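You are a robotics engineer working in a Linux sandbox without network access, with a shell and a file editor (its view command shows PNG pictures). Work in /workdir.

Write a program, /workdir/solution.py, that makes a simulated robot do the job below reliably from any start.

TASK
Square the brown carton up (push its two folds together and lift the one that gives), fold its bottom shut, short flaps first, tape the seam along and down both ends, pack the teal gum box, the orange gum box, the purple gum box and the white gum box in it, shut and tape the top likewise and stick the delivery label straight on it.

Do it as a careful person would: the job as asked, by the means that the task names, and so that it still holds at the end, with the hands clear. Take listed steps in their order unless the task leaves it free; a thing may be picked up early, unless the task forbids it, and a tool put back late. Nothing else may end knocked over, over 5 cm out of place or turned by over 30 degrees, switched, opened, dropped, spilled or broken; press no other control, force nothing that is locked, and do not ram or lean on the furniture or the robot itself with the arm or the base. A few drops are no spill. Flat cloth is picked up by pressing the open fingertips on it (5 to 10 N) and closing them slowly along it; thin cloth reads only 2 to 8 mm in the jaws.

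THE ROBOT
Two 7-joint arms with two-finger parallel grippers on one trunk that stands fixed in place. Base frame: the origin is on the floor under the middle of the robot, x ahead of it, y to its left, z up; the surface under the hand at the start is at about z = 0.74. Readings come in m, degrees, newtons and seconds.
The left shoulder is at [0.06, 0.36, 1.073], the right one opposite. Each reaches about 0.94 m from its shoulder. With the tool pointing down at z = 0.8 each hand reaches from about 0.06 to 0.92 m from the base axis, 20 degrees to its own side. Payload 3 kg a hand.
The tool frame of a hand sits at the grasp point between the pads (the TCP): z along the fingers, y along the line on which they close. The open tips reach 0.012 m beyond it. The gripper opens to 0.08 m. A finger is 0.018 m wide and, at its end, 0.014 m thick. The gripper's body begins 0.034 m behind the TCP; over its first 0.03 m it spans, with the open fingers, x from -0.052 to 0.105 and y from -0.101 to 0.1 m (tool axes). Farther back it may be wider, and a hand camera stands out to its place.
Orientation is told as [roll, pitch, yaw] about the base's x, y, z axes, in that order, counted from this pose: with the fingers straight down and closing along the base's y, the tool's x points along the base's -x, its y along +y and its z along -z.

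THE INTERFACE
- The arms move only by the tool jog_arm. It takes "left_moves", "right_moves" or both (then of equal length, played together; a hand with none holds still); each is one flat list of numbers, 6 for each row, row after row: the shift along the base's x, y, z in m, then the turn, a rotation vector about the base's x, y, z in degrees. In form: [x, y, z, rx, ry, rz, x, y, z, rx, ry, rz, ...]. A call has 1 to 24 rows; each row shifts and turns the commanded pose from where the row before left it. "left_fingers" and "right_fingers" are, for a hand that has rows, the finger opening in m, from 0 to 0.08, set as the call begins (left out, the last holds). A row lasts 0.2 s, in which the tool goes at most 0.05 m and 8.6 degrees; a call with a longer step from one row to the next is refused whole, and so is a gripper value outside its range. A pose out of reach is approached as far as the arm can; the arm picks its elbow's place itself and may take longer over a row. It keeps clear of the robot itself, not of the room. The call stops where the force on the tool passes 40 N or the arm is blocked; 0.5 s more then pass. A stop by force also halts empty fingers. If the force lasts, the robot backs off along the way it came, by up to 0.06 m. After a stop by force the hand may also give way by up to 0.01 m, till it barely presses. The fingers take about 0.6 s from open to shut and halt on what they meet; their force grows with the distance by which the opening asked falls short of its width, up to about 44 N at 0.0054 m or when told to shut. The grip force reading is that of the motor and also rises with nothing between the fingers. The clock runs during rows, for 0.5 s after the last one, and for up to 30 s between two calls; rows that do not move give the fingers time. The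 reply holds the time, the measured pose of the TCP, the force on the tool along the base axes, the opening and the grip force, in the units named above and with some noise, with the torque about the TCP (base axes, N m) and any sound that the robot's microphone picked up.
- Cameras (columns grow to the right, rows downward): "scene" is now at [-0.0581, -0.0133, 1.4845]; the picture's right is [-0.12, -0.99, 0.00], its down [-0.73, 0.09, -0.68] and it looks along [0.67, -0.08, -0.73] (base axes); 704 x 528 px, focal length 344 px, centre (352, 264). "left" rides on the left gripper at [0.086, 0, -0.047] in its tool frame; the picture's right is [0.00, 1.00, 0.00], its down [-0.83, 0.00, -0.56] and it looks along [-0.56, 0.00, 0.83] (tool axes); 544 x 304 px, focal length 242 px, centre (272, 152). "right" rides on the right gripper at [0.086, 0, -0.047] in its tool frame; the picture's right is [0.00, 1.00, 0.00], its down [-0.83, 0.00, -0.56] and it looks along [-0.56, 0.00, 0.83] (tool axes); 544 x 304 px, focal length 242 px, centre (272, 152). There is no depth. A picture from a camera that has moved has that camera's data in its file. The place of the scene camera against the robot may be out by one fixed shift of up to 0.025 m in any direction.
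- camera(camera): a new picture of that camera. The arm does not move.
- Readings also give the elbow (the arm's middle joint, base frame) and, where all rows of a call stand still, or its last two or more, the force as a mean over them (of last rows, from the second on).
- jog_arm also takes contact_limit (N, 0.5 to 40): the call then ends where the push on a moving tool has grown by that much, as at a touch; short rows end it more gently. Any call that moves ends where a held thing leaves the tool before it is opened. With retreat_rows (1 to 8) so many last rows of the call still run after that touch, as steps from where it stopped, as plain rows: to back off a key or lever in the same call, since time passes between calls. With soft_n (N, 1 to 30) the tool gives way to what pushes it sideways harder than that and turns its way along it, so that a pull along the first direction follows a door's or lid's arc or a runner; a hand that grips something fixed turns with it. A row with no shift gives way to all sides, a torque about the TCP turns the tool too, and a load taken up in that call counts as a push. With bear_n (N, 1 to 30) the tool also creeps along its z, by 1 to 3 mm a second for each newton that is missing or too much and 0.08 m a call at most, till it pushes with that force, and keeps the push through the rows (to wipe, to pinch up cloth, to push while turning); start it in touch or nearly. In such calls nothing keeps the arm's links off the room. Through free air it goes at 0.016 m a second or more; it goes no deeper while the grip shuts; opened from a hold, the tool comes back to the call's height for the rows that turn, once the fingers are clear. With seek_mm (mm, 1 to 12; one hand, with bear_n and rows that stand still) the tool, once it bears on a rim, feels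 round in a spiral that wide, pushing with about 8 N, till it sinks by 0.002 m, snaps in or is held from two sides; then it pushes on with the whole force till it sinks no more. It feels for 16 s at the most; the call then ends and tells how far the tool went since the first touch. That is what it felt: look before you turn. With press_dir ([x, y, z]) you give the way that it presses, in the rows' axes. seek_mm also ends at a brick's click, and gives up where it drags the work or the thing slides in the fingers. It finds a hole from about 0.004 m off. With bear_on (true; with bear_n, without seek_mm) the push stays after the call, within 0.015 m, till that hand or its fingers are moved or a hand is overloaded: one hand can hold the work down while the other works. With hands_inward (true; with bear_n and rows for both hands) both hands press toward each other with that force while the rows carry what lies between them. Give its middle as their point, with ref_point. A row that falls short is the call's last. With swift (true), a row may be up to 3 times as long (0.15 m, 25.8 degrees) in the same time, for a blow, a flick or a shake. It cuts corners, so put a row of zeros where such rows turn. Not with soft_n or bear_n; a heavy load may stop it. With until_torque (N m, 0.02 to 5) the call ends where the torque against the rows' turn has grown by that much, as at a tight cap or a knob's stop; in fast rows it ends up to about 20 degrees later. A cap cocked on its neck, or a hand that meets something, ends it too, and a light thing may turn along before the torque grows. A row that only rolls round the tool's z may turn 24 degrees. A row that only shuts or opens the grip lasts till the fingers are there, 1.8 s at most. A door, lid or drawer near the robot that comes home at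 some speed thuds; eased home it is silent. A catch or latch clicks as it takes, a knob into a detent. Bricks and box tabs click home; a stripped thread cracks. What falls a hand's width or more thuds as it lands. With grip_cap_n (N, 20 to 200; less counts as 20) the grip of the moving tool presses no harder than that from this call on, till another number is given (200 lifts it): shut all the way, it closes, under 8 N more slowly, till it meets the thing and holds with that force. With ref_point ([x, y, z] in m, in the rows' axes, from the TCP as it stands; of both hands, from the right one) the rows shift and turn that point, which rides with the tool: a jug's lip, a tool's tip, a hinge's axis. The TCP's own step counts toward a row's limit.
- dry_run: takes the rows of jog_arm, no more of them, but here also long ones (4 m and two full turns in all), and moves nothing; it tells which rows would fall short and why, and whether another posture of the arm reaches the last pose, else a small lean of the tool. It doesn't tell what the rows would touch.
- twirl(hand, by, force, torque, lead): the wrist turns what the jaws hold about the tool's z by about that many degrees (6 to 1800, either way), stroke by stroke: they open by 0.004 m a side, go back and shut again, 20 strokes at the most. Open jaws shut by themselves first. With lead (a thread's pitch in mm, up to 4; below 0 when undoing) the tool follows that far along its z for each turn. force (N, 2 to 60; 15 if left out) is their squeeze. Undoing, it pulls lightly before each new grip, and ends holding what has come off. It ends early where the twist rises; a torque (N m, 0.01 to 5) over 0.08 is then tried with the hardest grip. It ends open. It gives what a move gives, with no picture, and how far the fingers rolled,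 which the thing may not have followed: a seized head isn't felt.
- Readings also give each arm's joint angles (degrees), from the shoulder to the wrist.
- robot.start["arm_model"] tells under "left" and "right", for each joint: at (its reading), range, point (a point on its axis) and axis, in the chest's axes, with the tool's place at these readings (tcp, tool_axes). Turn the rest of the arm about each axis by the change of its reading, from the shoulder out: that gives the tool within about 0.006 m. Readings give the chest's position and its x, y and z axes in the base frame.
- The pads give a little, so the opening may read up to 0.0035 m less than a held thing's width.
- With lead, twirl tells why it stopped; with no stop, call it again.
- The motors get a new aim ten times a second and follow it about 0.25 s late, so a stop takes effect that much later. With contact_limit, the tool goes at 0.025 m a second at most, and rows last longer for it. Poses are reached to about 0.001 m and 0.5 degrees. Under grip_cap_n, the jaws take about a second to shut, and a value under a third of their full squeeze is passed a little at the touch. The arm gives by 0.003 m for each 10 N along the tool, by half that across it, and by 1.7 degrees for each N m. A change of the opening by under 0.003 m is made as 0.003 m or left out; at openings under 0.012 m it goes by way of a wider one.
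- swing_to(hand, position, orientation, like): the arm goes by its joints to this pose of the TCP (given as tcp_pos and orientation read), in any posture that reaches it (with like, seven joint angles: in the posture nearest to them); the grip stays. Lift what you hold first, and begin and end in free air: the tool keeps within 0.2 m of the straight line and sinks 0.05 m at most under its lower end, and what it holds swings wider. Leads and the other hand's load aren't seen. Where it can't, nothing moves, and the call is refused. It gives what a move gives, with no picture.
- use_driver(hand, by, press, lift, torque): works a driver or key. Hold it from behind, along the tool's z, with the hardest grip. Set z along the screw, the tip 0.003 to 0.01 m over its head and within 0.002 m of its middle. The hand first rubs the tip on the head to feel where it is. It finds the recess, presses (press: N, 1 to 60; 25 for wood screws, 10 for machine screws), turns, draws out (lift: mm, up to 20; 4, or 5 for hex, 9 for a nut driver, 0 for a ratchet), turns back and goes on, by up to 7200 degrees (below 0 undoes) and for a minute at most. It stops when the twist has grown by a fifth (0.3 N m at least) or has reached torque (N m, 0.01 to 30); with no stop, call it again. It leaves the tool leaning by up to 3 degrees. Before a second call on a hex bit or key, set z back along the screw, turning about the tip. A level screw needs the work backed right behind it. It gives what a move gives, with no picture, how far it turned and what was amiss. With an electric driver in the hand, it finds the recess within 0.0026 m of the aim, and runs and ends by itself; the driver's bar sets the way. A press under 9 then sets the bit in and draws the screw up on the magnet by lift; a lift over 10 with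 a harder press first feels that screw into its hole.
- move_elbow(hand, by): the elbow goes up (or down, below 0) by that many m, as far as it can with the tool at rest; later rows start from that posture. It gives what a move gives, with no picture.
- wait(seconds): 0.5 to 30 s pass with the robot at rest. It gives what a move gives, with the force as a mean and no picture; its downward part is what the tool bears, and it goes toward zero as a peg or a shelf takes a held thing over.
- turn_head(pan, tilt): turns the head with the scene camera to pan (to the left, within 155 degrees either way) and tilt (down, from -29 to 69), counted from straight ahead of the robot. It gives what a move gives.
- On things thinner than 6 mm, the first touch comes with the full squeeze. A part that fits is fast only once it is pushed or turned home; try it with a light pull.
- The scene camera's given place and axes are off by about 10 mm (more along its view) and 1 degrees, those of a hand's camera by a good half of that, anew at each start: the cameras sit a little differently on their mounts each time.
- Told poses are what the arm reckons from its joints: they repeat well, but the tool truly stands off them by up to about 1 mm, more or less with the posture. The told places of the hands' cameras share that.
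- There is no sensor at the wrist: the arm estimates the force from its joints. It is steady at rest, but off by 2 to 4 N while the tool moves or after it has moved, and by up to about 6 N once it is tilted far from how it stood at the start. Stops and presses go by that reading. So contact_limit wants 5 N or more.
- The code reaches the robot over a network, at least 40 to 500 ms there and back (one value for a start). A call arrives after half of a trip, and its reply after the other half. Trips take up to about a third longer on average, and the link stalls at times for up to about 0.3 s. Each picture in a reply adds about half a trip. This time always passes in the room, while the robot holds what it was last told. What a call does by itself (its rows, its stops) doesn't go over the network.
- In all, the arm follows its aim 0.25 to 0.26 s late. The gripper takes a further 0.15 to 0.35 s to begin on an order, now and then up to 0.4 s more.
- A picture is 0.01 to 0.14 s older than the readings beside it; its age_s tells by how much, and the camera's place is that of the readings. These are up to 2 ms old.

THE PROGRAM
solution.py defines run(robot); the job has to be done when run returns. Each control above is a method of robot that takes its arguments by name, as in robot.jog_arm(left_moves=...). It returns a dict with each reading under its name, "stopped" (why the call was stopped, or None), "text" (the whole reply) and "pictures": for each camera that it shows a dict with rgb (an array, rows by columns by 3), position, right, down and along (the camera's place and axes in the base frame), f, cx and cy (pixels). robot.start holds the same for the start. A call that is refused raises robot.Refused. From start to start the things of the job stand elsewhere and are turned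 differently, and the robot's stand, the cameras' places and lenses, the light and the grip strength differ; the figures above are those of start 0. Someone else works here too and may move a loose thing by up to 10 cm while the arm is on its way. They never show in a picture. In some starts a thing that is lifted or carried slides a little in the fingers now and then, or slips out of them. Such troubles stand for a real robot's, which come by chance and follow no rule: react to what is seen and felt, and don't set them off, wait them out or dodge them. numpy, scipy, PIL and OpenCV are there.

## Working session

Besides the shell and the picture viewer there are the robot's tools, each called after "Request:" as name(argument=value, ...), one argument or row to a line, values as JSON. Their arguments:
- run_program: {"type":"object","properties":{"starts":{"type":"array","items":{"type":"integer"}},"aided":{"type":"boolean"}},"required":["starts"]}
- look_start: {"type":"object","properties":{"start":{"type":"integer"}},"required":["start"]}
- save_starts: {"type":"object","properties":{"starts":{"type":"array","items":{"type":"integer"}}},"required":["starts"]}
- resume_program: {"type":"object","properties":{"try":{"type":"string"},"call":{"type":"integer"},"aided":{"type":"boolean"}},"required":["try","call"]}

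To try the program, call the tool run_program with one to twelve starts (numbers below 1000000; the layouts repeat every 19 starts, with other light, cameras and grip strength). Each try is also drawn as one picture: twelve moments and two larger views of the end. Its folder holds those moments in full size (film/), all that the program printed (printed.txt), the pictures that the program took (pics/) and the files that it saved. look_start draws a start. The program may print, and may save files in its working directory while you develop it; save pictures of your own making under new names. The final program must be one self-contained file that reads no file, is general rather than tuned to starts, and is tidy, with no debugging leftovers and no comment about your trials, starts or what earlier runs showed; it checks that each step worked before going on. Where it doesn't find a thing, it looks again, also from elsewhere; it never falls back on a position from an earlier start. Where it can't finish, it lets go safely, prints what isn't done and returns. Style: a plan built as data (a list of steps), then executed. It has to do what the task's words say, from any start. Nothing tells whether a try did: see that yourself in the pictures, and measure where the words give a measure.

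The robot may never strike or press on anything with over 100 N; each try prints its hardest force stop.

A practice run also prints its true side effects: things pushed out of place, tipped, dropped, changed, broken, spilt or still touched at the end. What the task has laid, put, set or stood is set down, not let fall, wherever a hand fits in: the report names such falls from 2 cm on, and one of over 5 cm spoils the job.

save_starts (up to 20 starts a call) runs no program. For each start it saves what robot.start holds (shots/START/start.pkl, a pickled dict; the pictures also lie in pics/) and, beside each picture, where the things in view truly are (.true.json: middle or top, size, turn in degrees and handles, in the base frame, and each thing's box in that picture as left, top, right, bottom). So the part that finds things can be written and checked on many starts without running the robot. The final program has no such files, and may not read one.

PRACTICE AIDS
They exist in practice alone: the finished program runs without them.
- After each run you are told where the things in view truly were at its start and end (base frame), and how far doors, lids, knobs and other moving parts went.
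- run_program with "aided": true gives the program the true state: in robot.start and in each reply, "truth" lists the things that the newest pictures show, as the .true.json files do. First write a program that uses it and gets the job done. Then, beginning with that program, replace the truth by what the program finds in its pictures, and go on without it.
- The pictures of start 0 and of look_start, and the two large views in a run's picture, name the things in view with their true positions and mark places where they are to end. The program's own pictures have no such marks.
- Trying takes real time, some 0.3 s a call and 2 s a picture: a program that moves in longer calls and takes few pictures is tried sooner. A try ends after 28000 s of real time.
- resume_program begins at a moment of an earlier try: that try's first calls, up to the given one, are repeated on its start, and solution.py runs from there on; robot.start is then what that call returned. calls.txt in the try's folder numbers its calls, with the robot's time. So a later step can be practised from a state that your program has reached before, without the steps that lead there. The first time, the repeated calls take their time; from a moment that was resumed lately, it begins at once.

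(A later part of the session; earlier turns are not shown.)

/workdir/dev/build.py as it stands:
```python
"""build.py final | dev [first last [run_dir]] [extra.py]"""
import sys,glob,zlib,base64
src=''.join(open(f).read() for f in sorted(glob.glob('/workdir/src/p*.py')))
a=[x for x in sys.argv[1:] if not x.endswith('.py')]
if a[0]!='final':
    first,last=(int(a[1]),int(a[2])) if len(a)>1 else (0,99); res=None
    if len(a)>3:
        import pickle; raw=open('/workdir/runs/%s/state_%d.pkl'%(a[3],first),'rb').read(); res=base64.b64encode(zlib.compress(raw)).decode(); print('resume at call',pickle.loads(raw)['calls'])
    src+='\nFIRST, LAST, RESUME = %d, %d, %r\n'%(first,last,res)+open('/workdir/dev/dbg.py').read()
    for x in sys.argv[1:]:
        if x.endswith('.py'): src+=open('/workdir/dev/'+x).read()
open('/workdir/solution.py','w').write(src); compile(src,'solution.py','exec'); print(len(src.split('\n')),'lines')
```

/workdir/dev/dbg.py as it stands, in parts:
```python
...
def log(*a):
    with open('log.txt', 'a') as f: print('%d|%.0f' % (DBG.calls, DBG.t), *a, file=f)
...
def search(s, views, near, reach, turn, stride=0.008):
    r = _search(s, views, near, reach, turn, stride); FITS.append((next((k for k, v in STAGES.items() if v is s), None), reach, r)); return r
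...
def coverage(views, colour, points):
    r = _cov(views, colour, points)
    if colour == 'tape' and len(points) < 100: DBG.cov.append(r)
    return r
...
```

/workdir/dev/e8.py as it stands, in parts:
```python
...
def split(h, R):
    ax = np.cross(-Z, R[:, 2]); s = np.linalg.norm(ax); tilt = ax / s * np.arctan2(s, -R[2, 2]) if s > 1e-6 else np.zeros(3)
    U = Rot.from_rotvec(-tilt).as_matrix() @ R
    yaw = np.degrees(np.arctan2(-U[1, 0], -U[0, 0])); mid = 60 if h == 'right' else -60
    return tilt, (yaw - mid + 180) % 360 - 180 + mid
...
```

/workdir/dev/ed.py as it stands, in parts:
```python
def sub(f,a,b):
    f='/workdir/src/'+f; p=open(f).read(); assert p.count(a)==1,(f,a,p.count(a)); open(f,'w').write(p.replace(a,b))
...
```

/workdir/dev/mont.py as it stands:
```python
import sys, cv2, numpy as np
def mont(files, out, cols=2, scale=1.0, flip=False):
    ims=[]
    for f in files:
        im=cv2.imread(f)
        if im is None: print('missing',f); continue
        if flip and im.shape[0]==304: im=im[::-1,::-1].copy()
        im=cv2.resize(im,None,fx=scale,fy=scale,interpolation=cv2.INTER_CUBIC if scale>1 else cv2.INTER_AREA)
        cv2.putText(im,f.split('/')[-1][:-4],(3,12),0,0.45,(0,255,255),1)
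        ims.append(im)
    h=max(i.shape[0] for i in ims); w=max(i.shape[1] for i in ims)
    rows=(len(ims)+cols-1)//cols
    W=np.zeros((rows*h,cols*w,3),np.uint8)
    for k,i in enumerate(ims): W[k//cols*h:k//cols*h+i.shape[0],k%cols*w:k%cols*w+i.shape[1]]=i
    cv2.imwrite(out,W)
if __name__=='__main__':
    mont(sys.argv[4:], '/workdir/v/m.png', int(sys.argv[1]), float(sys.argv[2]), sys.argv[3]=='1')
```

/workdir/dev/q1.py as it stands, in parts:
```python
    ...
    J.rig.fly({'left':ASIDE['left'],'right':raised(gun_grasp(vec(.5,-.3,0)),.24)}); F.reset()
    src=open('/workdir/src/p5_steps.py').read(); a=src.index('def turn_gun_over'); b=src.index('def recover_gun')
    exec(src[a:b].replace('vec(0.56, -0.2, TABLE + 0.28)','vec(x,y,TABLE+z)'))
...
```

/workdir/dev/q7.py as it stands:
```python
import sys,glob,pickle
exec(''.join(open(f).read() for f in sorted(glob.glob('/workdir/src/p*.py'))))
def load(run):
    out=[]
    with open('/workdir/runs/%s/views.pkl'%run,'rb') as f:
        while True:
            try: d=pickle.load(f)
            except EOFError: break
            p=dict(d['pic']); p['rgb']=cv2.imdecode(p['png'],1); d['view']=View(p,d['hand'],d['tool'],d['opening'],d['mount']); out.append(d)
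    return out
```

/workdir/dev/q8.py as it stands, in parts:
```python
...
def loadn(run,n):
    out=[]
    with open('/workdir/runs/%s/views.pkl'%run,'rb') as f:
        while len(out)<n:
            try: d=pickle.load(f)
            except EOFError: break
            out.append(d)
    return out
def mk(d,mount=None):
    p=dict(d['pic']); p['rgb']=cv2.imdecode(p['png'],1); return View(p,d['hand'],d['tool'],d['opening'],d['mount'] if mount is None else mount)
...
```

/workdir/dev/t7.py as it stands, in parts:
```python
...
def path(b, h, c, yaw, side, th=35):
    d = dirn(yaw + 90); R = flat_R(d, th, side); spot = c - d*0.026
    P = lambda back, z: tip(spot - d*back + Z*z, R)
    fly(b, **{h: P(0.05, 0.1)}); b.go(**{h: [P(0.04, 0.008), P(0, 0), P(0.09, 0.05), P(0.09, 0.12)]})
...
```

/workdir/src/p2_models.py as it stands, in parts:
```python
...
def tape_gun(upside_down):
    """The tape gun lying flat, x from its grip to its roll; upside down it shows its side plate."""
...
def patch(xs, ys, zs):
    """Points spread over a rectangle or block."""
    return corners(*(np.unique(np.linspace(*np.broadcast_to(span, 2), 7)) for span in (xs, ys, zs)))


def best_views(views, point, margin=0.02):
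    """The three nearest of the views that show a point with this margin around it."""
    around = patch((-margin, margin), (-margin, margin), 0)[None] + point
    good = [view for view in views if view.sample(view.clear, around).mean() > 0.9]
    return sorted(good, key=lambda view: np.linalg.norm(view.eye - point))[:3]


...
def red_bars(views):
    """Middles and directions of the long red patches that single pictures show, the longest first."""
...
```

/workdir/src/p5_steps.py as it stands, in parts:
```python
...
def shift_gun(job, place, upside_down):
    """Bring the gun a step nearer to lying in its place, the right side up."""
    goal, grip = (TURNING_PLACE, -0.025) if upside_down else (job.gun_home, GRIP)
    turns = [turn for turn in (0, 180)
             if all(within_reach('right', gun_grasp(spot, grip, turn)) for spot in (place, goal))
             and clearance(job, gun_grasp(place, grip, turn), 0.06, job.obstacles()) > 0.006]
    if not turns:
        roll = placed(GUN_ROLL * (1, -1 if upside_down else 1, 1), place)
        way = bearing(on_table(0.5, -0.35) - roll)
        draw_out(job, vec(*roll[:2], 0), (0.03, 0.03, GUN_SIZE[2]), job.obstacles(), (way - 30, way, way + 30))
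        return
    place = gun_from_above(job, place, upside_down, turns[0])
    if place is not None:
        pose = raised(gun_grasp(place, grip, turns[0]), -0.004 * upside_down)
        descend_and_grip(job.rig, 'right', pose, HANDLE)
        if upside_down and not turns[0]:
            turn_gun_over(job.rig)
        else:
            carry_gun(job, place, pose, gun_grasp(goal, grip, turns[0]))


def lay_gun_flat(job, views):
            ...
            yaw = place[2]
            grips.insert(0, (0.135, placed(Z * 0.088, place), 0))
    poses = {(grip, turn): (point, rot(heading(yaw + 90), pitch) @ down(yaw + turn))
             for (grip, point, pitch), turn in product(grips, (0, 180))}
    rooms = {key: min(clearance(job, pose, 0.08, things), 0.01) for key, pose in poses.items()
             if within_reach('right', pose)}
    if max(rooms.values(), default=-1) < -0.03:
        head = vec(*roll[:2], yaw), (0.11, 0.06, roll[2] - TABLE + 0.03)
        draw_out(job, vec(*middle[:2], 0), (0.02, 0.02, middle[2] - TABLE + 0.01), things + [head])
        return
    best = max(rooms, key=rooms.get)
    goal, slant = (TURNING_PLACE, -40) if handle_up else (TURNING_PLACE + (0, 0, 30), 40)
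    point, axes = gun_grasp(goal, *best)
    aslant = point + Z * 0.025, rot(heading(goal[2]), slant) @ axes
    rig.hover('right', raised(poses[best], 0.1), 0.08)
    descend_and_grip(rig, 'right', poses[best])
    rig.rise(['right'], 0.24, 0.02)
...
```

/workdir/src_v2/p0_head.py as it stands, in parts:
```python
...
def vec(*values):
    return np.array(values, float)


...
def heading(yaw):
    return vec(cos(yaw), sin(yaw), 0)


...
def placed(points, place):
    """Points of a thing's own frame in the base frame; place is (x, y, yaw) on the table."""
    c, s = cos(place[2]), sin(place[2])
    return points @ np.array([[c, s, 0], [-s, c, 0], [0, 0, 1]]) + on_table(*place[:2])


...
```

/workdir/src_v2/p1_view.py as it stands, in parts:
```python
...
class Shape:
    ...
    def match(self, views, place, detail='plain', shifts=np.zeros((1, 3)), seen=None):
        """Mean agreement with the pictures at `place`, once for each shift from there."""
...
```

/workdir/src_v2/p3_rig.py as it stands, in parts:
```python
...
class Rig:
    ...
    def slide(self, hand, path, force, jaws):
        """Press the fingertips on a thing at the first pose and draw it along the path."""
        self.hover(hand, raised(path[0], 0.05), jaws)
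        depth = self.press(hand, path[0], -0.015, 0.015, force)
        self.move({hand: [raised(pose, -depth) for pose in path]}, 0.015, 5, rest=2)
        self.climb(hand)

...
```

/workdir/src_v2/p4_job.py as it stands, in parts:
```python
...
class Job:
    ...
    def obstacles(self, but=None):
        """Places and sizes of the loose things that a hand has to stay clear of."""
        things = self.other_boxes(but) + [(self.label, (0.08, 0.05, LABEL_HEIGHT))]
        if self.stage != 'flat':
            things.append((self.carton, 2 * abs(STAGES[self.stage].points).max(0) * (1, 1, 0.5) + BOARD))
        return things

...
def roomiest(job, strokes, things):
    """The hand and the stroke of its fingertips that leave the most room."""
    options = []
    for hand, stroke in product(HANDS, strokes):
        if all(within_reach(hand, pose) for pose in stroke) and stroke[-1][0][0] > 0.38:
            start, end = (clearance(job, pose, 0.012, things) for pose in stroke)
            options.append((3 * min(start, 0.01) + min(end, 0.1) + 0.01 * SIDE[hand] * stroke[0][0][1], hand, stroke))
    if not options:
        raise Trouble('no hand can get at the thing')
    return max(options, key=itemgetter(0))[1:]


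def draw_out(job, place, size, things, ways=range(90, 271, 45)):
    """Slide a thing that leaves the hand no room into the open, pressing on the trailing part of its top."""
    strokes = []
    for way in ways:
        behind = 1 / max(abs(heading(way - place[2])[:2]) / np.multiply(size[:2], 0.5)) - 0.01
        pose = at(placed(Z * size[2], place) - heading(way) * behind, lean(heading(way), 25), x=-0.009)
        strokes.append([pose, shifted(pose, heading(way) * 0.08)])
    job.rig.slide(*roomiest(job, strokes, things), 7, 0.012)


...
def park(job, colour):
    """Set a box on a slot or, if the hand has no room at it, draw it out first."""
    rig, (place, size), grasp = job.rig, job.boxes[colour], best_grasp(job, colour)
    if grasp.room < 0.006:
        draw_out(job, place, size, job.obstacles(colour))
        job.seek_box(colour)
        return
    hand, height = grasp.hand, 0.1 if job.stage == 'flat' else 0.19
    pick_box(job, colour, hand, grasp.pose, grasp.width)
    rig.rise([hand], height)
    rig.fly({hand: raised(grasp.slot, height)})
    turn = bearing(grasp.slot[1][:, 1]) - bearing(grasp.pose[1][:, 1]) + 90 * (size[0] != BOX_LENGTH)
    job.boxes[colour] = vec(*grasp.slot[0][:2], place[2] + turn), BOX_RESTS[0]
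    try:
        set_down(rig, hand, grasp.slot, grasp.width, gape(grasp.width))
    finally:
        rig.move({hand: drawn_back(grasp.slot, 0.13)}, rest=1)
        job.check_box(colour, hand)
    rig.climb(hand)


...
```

```bash
cd /workdir/runs; grep -A14 "== 8" 065_start0/log.txt | cut -c1-170; tail -3 065_start0/log.txt | cut -c1-200; echo; grep -A400 "== 20" 065_start2/log.txt | grep -v sight | cut -c1-130 | awk 'NR<14 || (NR>40 && NR<70)' | head -50; cd ../dev; python3 mont.py 2 1 0 ../runs/065_start0/film/11* ../runs/065_start2/film/09*
```

```text
148|329 == 8 tape the bottom
148|329    sight bottom taped 0.56  bottom shut 0.61 [524.1, 1.3, 4.7] | C[0.523, 0.065, 0.851] y-175.0 t90 bbf=49 bw=93 fbf=49 lbf=90 lw=87 rbf=89 rw=87
182|406   stop: stopped in row 11 (right hand): the held thing left the tool; the commanded pose is now th
182|406 TROUBLE stopped in row 11 (right hand): the held thing left the tool; the commanded pose is now the measured one 
188|416    sight bottom taped 0.58 [526.4, 0.3, 5.0] bottom shut 0.44  | C[0.524, 0.064, 0.851] y-175.0 t90 bbf=90 bw=93 fbf=90 lbf=91 lw=87 rbf=91 rw=87
191|421    TAPE [100, 100, 100, 100, 0]
201|437    gun at [330, 35, -137] True 6
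204|444 TROUBLE no hand can get at the thing 
206|444    sight bottom taped 0.57 [526.1, 0.1, 5.1] bottom shut 0.43  | C[0.524, 0.064, 0.851] y-175.0 t90 bbf=90 bw=93 fbf=90 lbf=91 lw=87 rbf=91 rw=87
209|450    TAPE [100, 100, 100, 100, 0]
219|465    gun at [330, 35, -137] True 6
222|472 TROUBLE no hand can get at the thing 
224|472    sight bottom taped 0.58 [525.6, 0.3, 5.2] bottom shut 0.43  | C[0.524, 0.064, 0.851] y-175.0 t90 bbf=90 bw=93 fbf=90 lbf=91 lw=87 rbf=91 rw=87
227|478    TAPE [100, 100, 100, 100, 0]
237|493    gun at [330, 35, -137] True 6
317|619     delivery label {'centre': [0.764, 0.11, 0.815], 'yaw': -96.0, 'tilt': 0, 'foot_top_z': [0.815, 0.816]}
317|619     label feeder {'centre': [0.807, 0.105, 0.777], 'yaw': -96.0, 'tilt': 0, 'foot_top_z': [0.74, 0.815]}
317|619     red tape gun {'centre': [0.663, -0.54, 0.769], 'yaw': -13.0, 'tilt': 0, 'foot_top_z': [0.74, 0.798], 'handles': [[0.568, -0.535, 0.769]]}

444|884 == 20 put the tape gun back
448|891    gun at [557, -98, -176] False 2
463|916    gun at [557, -96, -176] False 2
473|932   stop: stopped in row 4 (right hand): the force on the tool passed its limit at 40 N (the reading
479|942    gun at [557, -100, -176] False 2
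494|966    gun at [558, -104, -177] False 2
508|991    moved red tape gun [  2. -10.   0.] -> [0.516, -0.128, 0.769] -177.0 0
509|991    gun at [558, -108, -177] False 2
523|1015    moved red tape gun [ 0. -3.  0.] -> [0.516, -0.131, 0.769] -177.0 0
524|1015    gun at [560, -113, -177] False 2
531|1028   stop: stopped in row 2 (right hand): the force on the tool passed its limit at 40 N (the reading
539|1040    gun at [560, -113, -177] False 2
552|1063    moved red tape gun [ 0. -3.  0.] -> [0.517, -0.135, 0.769] -178.0 0
747|1387    gun at [569, -159, 178] False 2
760|1411    moved red tape gun [ 1. -4.  0.] -> [0.525, -0.179, 0.769] 178.0 0
761|1411    gun at [570, -164, 178] False 2
776|1436    gun at [570, -164, 178] False 2
790|1460    gun at [571, -164, 178] False 2
801|1480 TROUBLE the tape gun is not back in its place 
804|1485    moved red tape gun [ 1. -3.  0.] -> [0.526, -0.182, 0.769] 177.0 0
805|1485    gun at [571, -167, 177] False 2
820|1510    gun at [571, -167, 177] False 2
836|1536    gun at [572, -168, 177] False 2
851|1561    gun at [572, -170, 177] False 2
864|1585    moved red tape gun [0. 3. 0.] -> [0.527, -0.181, 0.769] 176.0 0
865|1585    gun at [573, -167, 176] False 2
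879|1610    moved red tape gun [1. 3. 0.] -> [0.528, -0.178, 0.769] 176.0 0
880|1610    gun at [573, -164, 176] False 2
896|1636    gun at [574, -165, 176] False 2
911|1661    gun at [574, -166, 176] False 2
918|1674   stop: stopped in row 2 (right hand): the force on the tool passed its limit at 40 N (the reading
923|1682 TROUBLE the tape gun is not back in its place 
927|1688    moved red tape gun [ 1. -5.  0.] -> [0.529, -0.184, 0.769] 175.0 0
928|1688    gun at [575, -171, 175] False 2
942|1712    gun at [575, -173, 175] False 2
959|1748    gun at [539, -585, 365] False 2
960|1750 == 21 make way to the label
976|1777    moved teal gum box [   8. -195.    0.] -> [0.482, -0.199, 0.765] 95.0 0
976|1777    moved orange gum box [   8. -195.    0.] -> [0.56, -0.196, 0.765] -84.0 0
977|1777 == 22 stick the label on
979|1780    seek label [742, 1, 5] err [-0.2  0.1  0.6] tilt 0  
1030|1867 END cpu 56
```

View /workdir/v/m.png

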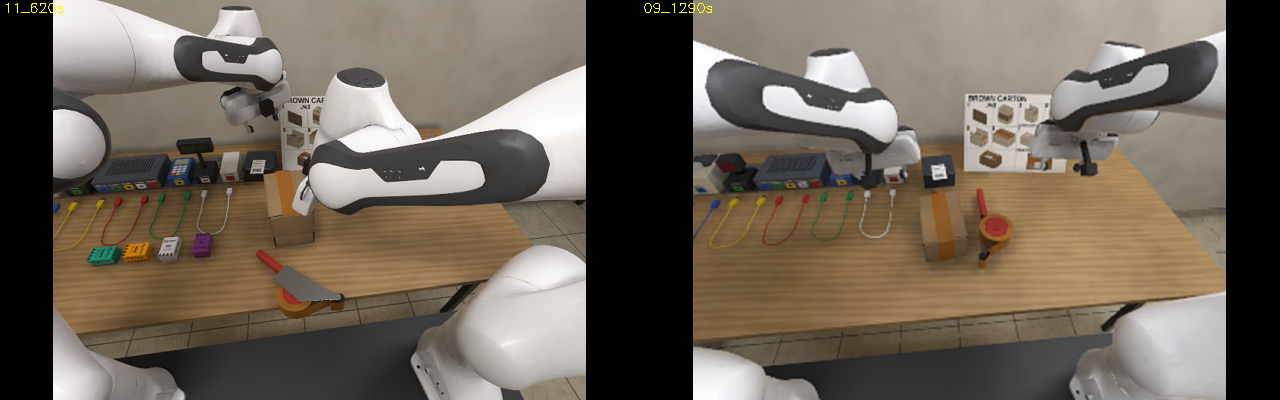

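```bash
cd /workdir/runs; f(){ awk -v a=$2 -v b=$3 '$1>=a && $1<=b' $1/trace.txt | awk -F'|' '{print $1 "|" $3}' | cut -c1-100; }; f 065_start0 172 183; grep -m1 "row 11" 065_start5/log.txt | cut -c1-40; c=$(grep -m1 "row 11" 065_start5/log.txt | cut -d'|' -f1); f 065_start5 $((c-4)) $c; echo; f 065_start2 450 458; python3 - <<'EOF'
import glob,re,os
for f in sorted(glob.glob('*/log.txt')):
    r=f.split('/')[0]
    if not os.path.exists(r+'/trace.txt') or int(r[:3])<56: continue
    T={int(l.split()[0]):l for l in open(r+'/trace.txt') if l.strip()}; step=''
    for l in open(f):
        if ' == ' in l: step=l.split('== ')[1].strip()[:11]
        m=re.match(r'(\d+)\|.*stop: stopped in row (\d+) \((\w+) hand\): the held',l)
        if m and ' tape t' in step:
            c=int(m[1]); k=2; prev=max(x for x in T if x<c)
            g=lambda c: re.search(r'\[.*?\]',T[c].split('|')[k])[0]
            print(r,step,'row',m[2],g(prev),re.search(r' g\d+',T[prev].split('|')[k])[0],'->',g(c))
EOF
```

```text
172 382 jog | r [626, 11, 1091] F[2, 3, 4] T[0.2, 0.3, 0.4] w21.8 g45 j6=77
173 384 jog | r [626, 11, 1091] F[2, 2, 4] T[0.2, 0.3, 0.3] w21.8 g44 j6=77
174 388 jog | r [505, 0, 1096] F[3, 3, 6] T[0.4, -0.0, 0.7] w21.8 g44 j6=79
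175 391 jog | r [505, 0, 1096] F[3, 2, 6] T[0.3, 0.0, 0.6] w21.8 g44 j6=79
176 393 jog | r [505, -1, 1096] F[2, 0, 7] T[0.4, 0.0, 0.5] w21.8 g44 j6=79
177 395 jog | r [505, -1, 1096] F[3, 0, 6] T[0.4, 0.0, 0.4] w21.8 g44 j6=79
178 396 jog | r [505, -1, 1096] F[4, 0, 6] T[0.4, 0.0, 0.4] w21.8 g44 j6=79
179 398 jog | r [505, -2, 1096] F[4, 0, 6] T[0.4, 0.0, 0.4] w21.8 g44 j6=79
180 400 jog | r [449, -4, 1094] F[0, 3, 4] T[0.2, 0.4, 0.3] w21.8 g44 j6=79
181 403 jog | r [417, -7, 1086] F[1, 3, -5] T[0.2, 0.1, 0.4] w21.8 g44 j6=79
182 406 jog | r [368, -11, 1076] F[2, 4, -1] T[0.4, 0.0, 0.4] w0.0 g32 j6=80
183 408 jog | r [368, -11, 1076] F[1, 3, -1] T[0.4, 0.0, 0.4] w0.0 g32 j6=80
165|364   stop: stopped in row 11 (right
162 356 jog | r [621, -465, 829] F[0, 2, 0] T[-0.3, -0.3, 0.0] w60.0 g0 j6=32
163 359 jog | r [621, -464, 770] F[1, 1, 0] T[0.1, 0.0, -0.0] w60.0 g0 j6=26
164 362 jog | r [621, -465, 770] F[1, 1, 0] T[0.0, 0.1, -0.1] w21.8 g29 j6=26
165 364 jog | r [557, -311, 828] F[-1, 2, -1] T[-0.2, -0.4, -0.1] w0.0 g22 j6=48

450 897 jog | r [479, -140, 1040] F[2, 1, 1] T[-0.1, 0.0, 0.2] w11.6 g0 j6=49
451 899 jog | r [479, -141, 855] F[2, 1, 2] T[-0.2, 0.1, 0.1] w11.6 g0 j6=30
452 901 jog | r [479, -140, 820] F[2, 1, 1] T[-0.0, -0.0, 0.3] w11.6 g0 j6=29
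453 902 jog | r [479, -140, 818] F[2, 0, 2] T[-0.1, -0.1, 0.3] w11.6 g0 j6=29
454 903 jog | r [479, -140, 816] F[1, 1, 2] T[-0.1, -0.1, 0.3] w11.6 g0 j6=29
455 904 jog | r [479, -140, 814] F[2, 1, 2] T[-0.2, 0.0, 0.3] w11.6 g0 j6=29
456 905 jog | r [479, -140, 813] F[1, 1, 5] T[-0.2, -0.0, 0.3] w11.6 g0 j6=29
457 906 jog | r [479, -140, 813] F[1, 1, 7] T[-0.2, -0.0, 0.3] w11.6 g0 j6=29
458 909 jog | r [487, -220, 811] F[1, 1, -1] T[-0.1, 0.1, -0.1] w11.6 g0 j6=32
056_start21 8 tape the  row 6 [630, -232, 1059]  g21 -> [656, -111, 1031]
056_start21 8 tape the  row 6 [517, -267, 818]  g21 -> [532, -420, 819]
056_start21 19 tape the row 3 [488, -270, 998]  g3 -> [491, -296, 1008]
056_start34 8 tape the  row 5 [416, -512, 839]  g43 -> [522, -512, 806]
056_start35 19 tape the row 13 [511, 1, 1035]  g28 -> [510, 0, 1032]
056_start35 19 tape the row 4 [523, -203, 1061]  g27 -> [516, -230, 1057]
056_start35 19 tape the row 1 [517, -265, 821]  g0 -> [518, -268, 819]
060_start21 8 tape the  row 8 [610, -357, 930]  g21 -> [570, -291, 898]
060_start38 8 tape the  row 13 [626, -552, 770]  g23 -> [568, -350, 826]
060_start38 19 tape the row 2 [550, -240, 1007]  g22 -> [550, -240, 1080]
060_start39 19 tape the row 8 [610, -358, 1079]  g42 -> [611, -357, 1042]
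065_start0 8 tape the  row 11 [417, -7, 1086]  g44 -> [368, -11, 1076]
065_start5 8 tape the  row 11 [621, -465, 770]  g29 -> [557, -311, 828]
065_start5 8 tape the  row 6 [554, -356, 818]  g29 -> [615, -453, 820]
```

```bash
cd /workdir/dev; cat > e_tmp.py <<'EOF'
from ed import *
sub('p4_job.py',"stroke[-1][0][0] > 0.38:","stroke[-1][0][0] > min(0.38, stroke[0][0][0]):")
sub('p4_job.py',"def draw_out(job, place, size, things, ways=range(90, 271, 45)):","def draw_out(job, place, size, things, force, ways=range(90, 271, 45)):")
sub('p4_job.py',"job.rig.slide(*roomiest(job, strokes, things), 7, 0.012)","job.rig.slide(*roomiest(job, strokes, things), force, 0.012)")
sub('p4_job.py',"draw_out(job, place, size, job.obstacles(colour))","draw_out(job, place, size, job.obstacles(colour), 7)")
sub('p5_steps.py',"job.obstacles(), (way - 30, way, way + 30))","job.obstacles(), 18, (way - 30, way, way + 30))")
sub('p5_steps.py',"things + [head])","things + [head], 12)")
EOF
python3 e_tmp.py; python3 build.py dev 20 21 065_start2; sed -n 183,190p ../runs/065_start0/calls.txt
```

```text
resume at call 444
1880 lines
183 407.9 s jog_arm
184 409.6 s jog_arm
185 414.2 s jog_arm
186 415.9 s swing_to
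187 416.1 s camera
188 416.5 s camera
189 421.4 s jog_arm
190 421.7 s camera
```

Request:
resume_program(
  try="065_start2",
  call=444,
  aided=true,
)

```text
start 2: the program ran to its end; ended at 983 s after 53 calls; force stops 1, the hardest at 40 N; side effects: none; picture: runs/066_start2/film.png
truly, at the start (base frame, m): brown carton middle [0.573, -0.233, 0.742], turned -72.0 degrees; teal gum box middle [0.547, -0.037, 0.758], turned -77.0 degrees; brown carton inside top [0.533, -0.247, 0.806], turned -72.0 degrees; orange gum box middle [0.577, 0.066, 0.758], turned -73.0 degrees; purple gum box middle [0.667, -0.026, 0.758], turned -2.0 degrees; white gum box middle [0.454, 0.108, 0.758], turned 173.0 degrees; delivery label middle [0.742, 0.001, 0.815], turned -86.0 degrees; brown carton left bottom flap middle [0.491, -0.226, 0.748], turned to 0.0 degrees (shut 90.0, open 0.0); brown carton front bottom flap middle [0.497, -0.259, 0.742], turned to 0.0 degrees (shut 90.0, open 0.0); brown carton left wall middle [0.563, -0.202, 0.748], turned to 2.0 degrees (shut 90.0, open 0.0); brown carton back bottom flap middle [0.537, -0.377, 0.75], turned to 0.0 degrees (shut 90.0, open 0.0); brown carton back wall middle [0.613, -0.352, 0.75], turned to 178.0 degrees (shut 90.0, open 0.0); brown carton left top flap middle [0.635, -0.178, 0.748], turned to 0.0 degrees (shut 90.0, open 0.0); brown carton front top flap middle [0.649, -0.208, 0.742], turned to 0.0 degrees (shut 90.0, open 0.0); brown carton back top flap middle [0.689, -0.326, 0.75], turned to 0.0 degrees (shut 90.0, open 0.0); white lead middle [0.591, 0.23, 0.743]
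truly, at the end (base frame, m): brown carton middle [0.502, 0.064, 0.79], turned 5.0 degrees; delivery label middle [0.742, 0.001, 0.815], turned -86.0 degrees; brown carton front top flap middle [0.505, 0.032, 0.838], turned to 90.3 degrees (shut 90.0, open 0.0); brown carton back top flap middle [0.517, -0.031, 0.838], turned to 90.3 degrees (shut 90.0, open 0.0); brown carton left top flap middle [0.446, -0.003, 0.834], turned to 90.0 degrees (shut 90.0, open 0.0); brown carton right top flap middle [0.576, 0.004, 0.834], turned to 90.0 degrees (shut 90.0, open 0.0); brown carton back wall middle [0.52, -0.063, 0.79], turned to 93.1 degrees (shut 90.0, open 0.0); brown carton left wall middle [0.415, -0.008, 0.79], turned to 86.9 degrees (shut 90.0, open 0.0); brown carton right wall middle [0.608, 0.009, 0.79], turned to 86.9 degrees (shut 90.0, open 0.0); white lead middle [0.591, 0.23, 0.743]
truly, parts that move: brown carton left bottom flap turns from 90 (shut) to 0 (open) degrees: 0 at the start, 0 to 149.1 on the way, 89.7 at the end; brown carton front bottom flap turns from 90 (shut) to 0 (open) degrees: 0 at the start, -1.2 to 90.4 on the way, 90 at the end; brown carton left wall turns from 90 (shut) to 0 (open) degrees: 2 at the start, 2 to 135 on the way, 86.9 at the end; brown carton back bottom flap turns from 90 (shut) to 0 (open) degrees: 0 at the start, 0 to 90.4 on the way, 90 at the end; brown carton back wall turns from 90 (shut) to 0 (open) degrees: 178 at the start, 45 to 178 on the way, 93.1 at the end; brown carton left top flap turns from 90 (shut) to 0 (open) degrees: 0 at the start, 0 to 99.8 on the way, 90 at the end; brown carton front top flap turns from 90 (shut) to 0 (open) degrees: 0 at the start, -97.1 to 90.4 on the way, 90.3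 at the end; brown carton back top flap turns from 90 (shut) to 0 (open) degrees: 0 at the start, -98 to 90.4 on the way, 90.3 at the end
The carton is packed, taped and labelled.
```

```bash
cd /workdir; cut -c1-130 runs/066_start2/log.txt | grep -v gum | head -14; awk -F'|' '{print $1 "|" $3}' runs/066_start2/trace.txt | cut -c1-100 | sed -n 4,16p
```

```text
444|0 == 20 put the tape gun back
448|891    gun at [557, -98, -176] False 2
462|915    gun at [565, -163, 185] False 2
471|932   stop: stopped in row 6 (right hand): the force on the tool passed its limit at 40 N (the reading
476|940    moved red tape gun [  0. -42.   0.] -> [0.522, -0.226, 0.769] -166.0 0
477|940    gun at [560, -199, -166] False 2
496|980    gun at [538, -585, 5] False 2
497|983 END cpu 2
497|983     delivery label {'centre': [0.742, 0.001, 0.815], 'yaw': -86.0, 'tilt': 0, 'foot_top_z': [0.815, 0.816]}
497|983     red tape gun {'centre': [0.522, -0.226, 0.769], 'yaw': -166.0, 'tilt': 0, 'foot_top_z': [0.74, 0.798], 'handles': [[0.
450 897 jog | r [479, -140, 1039] F[1, 0, 1] T[-0.1, -0.1, 0.3] w11.6 g0 j6=48
451 898 jog | r [479, -141, 855] F[2, 0, 2] T[-0.1, 0.1, 0.1] w11.6 g0 j6=30
452 900 jog | r [478, -140, 821] F[1, 1, 1] T[-0.2, 0.0, 0.1] w11.6 g0 j6=29
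453 902 jog | r [478, -141, 816] F[1, 0, 3] T[-0.2, -0.1, 0.2] w11.6 g0 j6=29
454 903 jog | r [478, -141, 813] F[1, 1, 2] T[-0.2, -0.1, 0.2] w11.6 g0 j6=29
455 904 jog | r [478, -141, 813] F[-2, 0, 12] T[-0.2, -0.2, 0.2] w11.2 g0 j6=28
456 906 jog | r [478, -141, 813] F[-5, 0, 20] T[-0.3, -0.2, 0.2] w10.9 g0 j6=28
457 908 jog | r [487, -220, 809] F[1, 0, 6] T[-0.2, -0.0, 0.2] w11.6 g0 j6=32
458 910 jog | r [486, -221, 1041] F[1, 0, -1] T[-0.0, -0.0, 0.1] w11.6 g0 j6=53
459 913 jog | r [426, -142, 1119] F[0, -2, 0] T[0.2, -0.2, 0.0] w79.9 g0 j6=67
460 915 jog | r [486, -315, 1033] F[0, -1, 0] T[0.0, -0.0, -0.0] w79.9 g0 j6=53
463 918 jog | r [426, -141, 1118] F[0, 0, 0] T[-0.0, -0.0, -0.1] w79.9 g0 j6=67
464 921 jog | r [489, -206, 1039] F[1, 0, 0] T[0.0, 0.0, 0.2] w11.6 g0 j6=51
```

```bash
cd /workdir/dev; sed -i 's/job.obstacles(), 18, (way/job.obstacles(), 15, (way/' ../src/p5_steps.py; python3 - <<'EOF'
import pickle
f='/workdir/runs/065_start0/state_8.pkl'; st=pickle.load(open(f,'rb')); st.update(calls=186,gun_away=True); pickle.dump(st,open(f,'wb'))
EOF
python3 build.py dev 8 10 065_start0
```

```text
resume at call 186
1880 lines
```

Request:
resume_program(
  try="065_start0",
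  call=186,
  aided=true,
)

```text
start 0: the program ran to its end; ended at 1177 s after 368 calls; force stops 4, the hardest at 43 N; side effects: none; picture: runs/067_start0/film.png
truly, at the start (base frame, m): brown carton middle [0.54, -0.164, 0.742], turned -136.0 degrees; teal gum box middle [0.566, 0.025, 0.758], turned -92.0 degrees; brown carton inside top [0.511, -0.134, 0.806], turned -136.0 degrees; orange gum box middle [0.506, 0.109, 0.758], turned -76.0 degrees; purple gum box middle [0.671, 0.003, 0.758], turned -151.0 degrees; white gum box middle [0.635, 0.112, 0.758], turned -17.0 degrees; delivery label middle [0.764, 0.11, 0.815], turned -96.0 degrees; brown carton left top flap middle [0.617, -0.195, 0.748], turned to 0.0 degrees (shut 90.0, open 0.0); brown carton left wall middle [0.564, -0.141, 0.748], turned to 2.0 degrees (shut 90.0, open 0.0); brown carton front top flap middle [0.596, -0.221, 0.742], turned to 0.0 degrees (shut 90.0, open 0.0); brown carton back wall middle [0.451, -0.251, 0.75], turned to 178.0 degrees (shut 90.0, open 0.0); brown carton back top flap middle [0.507, -0.308, 0.75], turned to 0.0 degrees (shut 90.0, open 0.0); brown carton left bottom flap middle [0.51, -0.087, 0.748], turned to 0.0 degrees (shut 90.0, open 0.0); brown carton front bottom flap middle [0.484, -0.107, 0.742], turned to 0.0 degrees (shut 90.0, open 0.0); brown carton back bottom flap middle [0.395, -0.194, 0.75], turned to 0.0 degrees (shut 90.0, open 0.0); white lead middle [0.591, 0.28, 0.743]
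truly, at the end (base frame, m): brown carton middle [0.561, 0.039, 0.851], turned -164.0 degrees; teal gum box middle [0.461, 0.59, 0.758], turned 180.0 degrees; brown carton inside top [0.579, -0.022, 0.894], turned -164.0 degrees; orange gum box middle [0.461, 0.489, 0.758], turned 180.0 degrees; purple gum box middle [0.461, 0.288, 0.758], turned 90.0 degrees; white gum box middle [0.46, 0.39, 0.758], turned -91.0 degrees; delivery label middle [0.764, 0.11, 0.815], turned -96.0 degrees; brown carton left bottom flap middle [0.638, -0.004, 0.895], turned to 90.9 degrees (shut 90.0, open 0.0); brown carton right bottom flap middle [0.513, -0.043, 0.894], turned to 93.3 degrees (shut 90.0, open 0.0); brown carton front bottom flap middle [0.57, 0.009, 0.899], turned to 90.3 degrees (shut 90.0, open 0.0); brown carton left wall middle [0.669, 0.003, 0.851], turned to 87.0 degrees (shut 90.0, open 0.0); brown carton right wall middle [0.482, -0.05, 0.851], turned to 87.0 degrees (shut 90.0, open 0.0); brown carton back bottom flap middle [0.581, -0.055, 0.899], turned to 90.5 degrees (shut 90.0, open 0.0); brown carton back wall middle [0.59, -0.086, 0.851], turned to 93.0 degrees (shut 90.0, open 0.0); brown carton left top flap middle [0.669, 0.003, 0.775], turned to 0.0 degrees (shut 90.0, open 0.0); red tape gun middle [0.378, -0.166, 0.767], turned -113.0 degrees
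truly, parts that move: brown carton left top flap turns from 90 (shut) to 0 (open) degrees: 0 at the start, 0 to 0 on the way, 0 at the end; brown carton left wall turns from 90 (shut) to 0 (open) degrees: 2 at the start, 2 to 135 on the way, 87 at the end; brown carton front top flap turns from 90 (shut) to 0 (open) degrees: 0 at the start, -0.3 to 1.5 on the way, 0.5 at the end; brown carton back wall turns from 90 (shut) to 0 (open) degrees: 178 at the start, 45 to 178 on the way, 93 at the end; brown carton back top flap turns from 90 (shut) to 0 (open) degrees: 0 at the start, -0.6 to 1.4 on the way, -0.6 at the end; brown carton left bottom flap turns from 90 (shut) to 0 (open) degrees: 0 at the start, 0 to 150.5 on the way, 90.9 at the end; brown carton front bottom flap turns from 90 (shut) to 0 (open) degrees: 0 at the start, -1.1 to 90.4 on the way, 90.3 at the end; brown carton back bottom flap turns from 90 (shut) to 0 (open) degrees: 0 at the start, 0 to 90.6 on the way, 90.5 at the end
tape the bottom: stopped in row 6 (right hand): the force on the tool passed its limit at 43 N (the readings are from after the stop); the commanded pose is now the measured one
tape the bottom: the grip is not as wide as it should be
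tape the bottom: stopped in row 7 (right hand): the force on the tool passed its limit at 40 N (the readings are from after the stop); the commanded pose is now the measured one
tape the bottom: stopped in row 6 (right hand): the force on the tool passed its limit at 40 N (the readings are from after the stop); the commanded pose is now the measured one
tape the bottom: the grip is not as wide as it should be
tape the bottom: the grip is not as wide as it should be
tape the bottom: stopped in row 6 (right hand): the force on the tool passed its limit at 40 N (the readings are from after the stop); the commanded pose is now the measured one
tape the bottom: the grip is not as wide as it should be
Not done: tape the bottom; put the tape gun back
```

```bash
cd /workdir; cut -c1-120 runs/067_start0/log.txt | grep -v -E "gum|sight" | head -30
```

```text
186|0 == 8 tape the bottom
191|422    TAPE [100, 100, 100, 100, 0]
201|437    gun at [330, 34, -137] True 6
222|474    gun at [371, -8, 233] True 6
257|551    DROP handle [427. -16. 774.] [-37. -93.   6.] None None None
259|557   stop: stopped in row 6 (right hand): the force on the tool passed its limit at 43 N (the reading
259|557 TROUBLE stopped in row 6 (right hand): the force on the tool passed its limit at 43 N (the readings are from aft
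267|570    TAPE [100, 100, 100, 100, 0]
289|618    gun at [407, -60, 244] True 14
302|646    moved red tape gun [  8. -72.   0.] -> [0.378, -0.166, 0.767] -113.0 176
324|694    DROP handle [429. -85. 773.] [-35. -91.  21.] [[0.431, -0.087, 0.761]] -113.0 176
330|710 TROUBLE the grip is not as wide as it should be 
338|722    TAPE [100, 100, 100, 100, 0]
361|773    DROP handle [429. -85. 772.] [-35. -91.  20.] [[0.431, -0.087, 0.761]] -113.0 176
363|779   stop: stopped in row 7 (right hand): the force on the tool passed its limit at 40 N (the reading
363|779 TROUBLE stopped in row 7 (right hand): the force on the tool passed its limit at 40 N (the readings are from aft
371|791    TAPE [100, 100, 100, 100, 0]
396|844    DROP handle [430. -85. 773.] [-37. -91.  19.] [[0.431, -0.087, 0.761]] -113.0 176
398|850   stop: stopped in row 6 (right hand): the force on the tool passed its limit at 40 N (the reading
398|850 TROUBLE stopped in row 6 (right hand): the force on the tool passed its limit at 40 N (the readings are from aft
406|862    TAPE [100, 100, 100, 100, 0]
430|915    DROP handle [429. -85. 771.] [-35. -91.  21.] [[0.431, -0.087, 0.761]] -113.0 176
436|930 TROUBLE the grip is not as wide as it should be 
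444|942    TAPE [100, 100, 100, 100, 0]
468|996    DROP handle [429. -85. 773.] [-36. -91.  21.] [[0.431, -0.087, 0.761]] -113.0 176
474|1011 TROUBLE the grip is not as wide as it should be 
482|1023    TAPE [100, 100, 100, 100, 0]
506|1078    DROP handle [429. -85. 773.] [-36. -91.  20.] [[0.431, -0.087, 0.761]] -113.0 176
508|1084   stop: stopped in row 6 (right hand): the force on the tool passed its limit at 40 N (the reading
508|1084 TROUBLE stopped in row 6 (right hand): the force on the tool passed its limit at 40 N (the readings are from af
```

```bash
cd /workdir/dev; cat > q17.py <<'EOF'
exec(open('q8.py').read().split("def rim")[0])
D=loadn('067_start0',10000)
for c in (257,324,361):
    sel=[d for d in D if d['call']<=c][-14:]; V=[mk(d) for d in sel]
    print(c,'bars',[(np.round(m[:2],3).tolist(),round(y)) for m,y in red_bars(V)[:4]])
    for middle,yaw in red_bars(V)[:2]:
        near=best_views([v for v in V if coverage([v],'red',middle+Z*.035)>.5],middle)
        for way,up in product((yaw,yaw+180),(True,)):
            p,m=tape_gun(up).search(near,vec(*(middle+heading(way)*.044)[:2],way),.04,10,.004)
            print('  ',len(near),np.round(p,3),round(m,2),[round(float(coverage(near,'red',placed(x,p))),2) for x in (patch((-0.05,-0.01),(-0.005,0.005),0.04),patch((0.07,0.09),(-0.058,-0.048),0.053))])
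sel=[d for d in D if d['call']<=324][-14:]
ims=[cv2.resize(mk(d).rgb[...,::-1],None,fx=.72,fy=.72) for d in sel if d['hand']=='right'][:6]
cv2.imwrite('/workdir/v/m.png',np.vstack([np.hstack(ims[:3]),np.hstack(ims[3:])]))
EOF
python3 q17.py;  awk -F'|' '$1+0>=203 && $1+0<=236 {print $1 "|" $3}' ../runs/067_start0/trace.txt | cut -c1-70 | grep -v "w79\|w80" | awk 'NR%3==1'
```

```text
257 bars [([0.422, -0.019], 66), ([0.43, -0.01], 65), ([0.438, 0.006], 63), ([0.429, -0.011], 64)]
   3 [4.570e-01 4.400e-02 6.236e+01] 0.28 [0.9, 0.0]
   3 [ 4.04000e-01 -6.20000e-02  2.44175e+02] 0.53 [1.0, 1.0]
   3 [4.5900e-01 4.9000e-02 6.2579e+01] 0.3 [0.72, 0.0]
   3 [ 4.04000e-01 -6.30000e-02  2.44941e+02] 0.39 [1.0, 0.0]
324 bars [([0.424, -0.085], 71), ([0.431, -0.077], 72), ([0.434, -0.089], 68), ([0.433, -0.084], 67)]
   3 [ 4.5200e-01 -3.3000e-02  6.8115e+01] 0.23 [0.7, 0.0]
   3 [ 4.13000e-01 -1.28000e-01  2.47609e+02] 0.5 [0.99, 0.0]
   3 [ 4.4600e-01 -4.2000e-02  7.1373e+01] 0.25 [0.8, 0.0]
   3 [ 4.13000e-01 -1.29000e-01  2.47076e+02] 0.43 [0.99, 0.0]
361 bars [([0.424, -0.085], 71), ([0.431, -0.077], 72), ([0.434, -0.089], 68), ([0.433, -0.083], 67)]
   3 [ 4.5200e-01 -3.3000e-02  6.7997e+01] 0.23 [0.69, 0.0]
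   3 [ 4.13000e-01 -1.28000e-01  2.47706e+02] 0.52 [1.0, 0.0]
   3 [ 4.5500e-01 -2.4000e-02  6.8431e+01] 0.26 [0.59, 0.0]
   3 [ 4.13000e-01 -1.28000e-01  2.47416e+02] 0.45 [1.0, 0.0]
205 448 jog | r [254, -4, 1040] F[0, 0, 1] T[-0.1, -0.1, 0.2] w12.6 g0
208 453 jog | r [254, -4, 816] F[-1, 0, 0] T[0.0, 0.0, 0.0] w12.6 g0 j
211 459 jog | r [301, -68, 813] F[-3, 3, 16] T[-0.1, 0.1, 0.2] w12.6 g
227 487 jog | r [304, -60, 855] F[-1, -1, 0] T[0.0, 0.0, 0.2] w11.9 g0
230 492 jog | r [303, -60, 814] F[-2, -1, 5] T[-0.2, 0.1, 0.2] w12.2 g
233 498 jog | r [349, -127, 1040] F[-1, 0, -2] T[0.0, 0.1, 0.2] w11.9 
```

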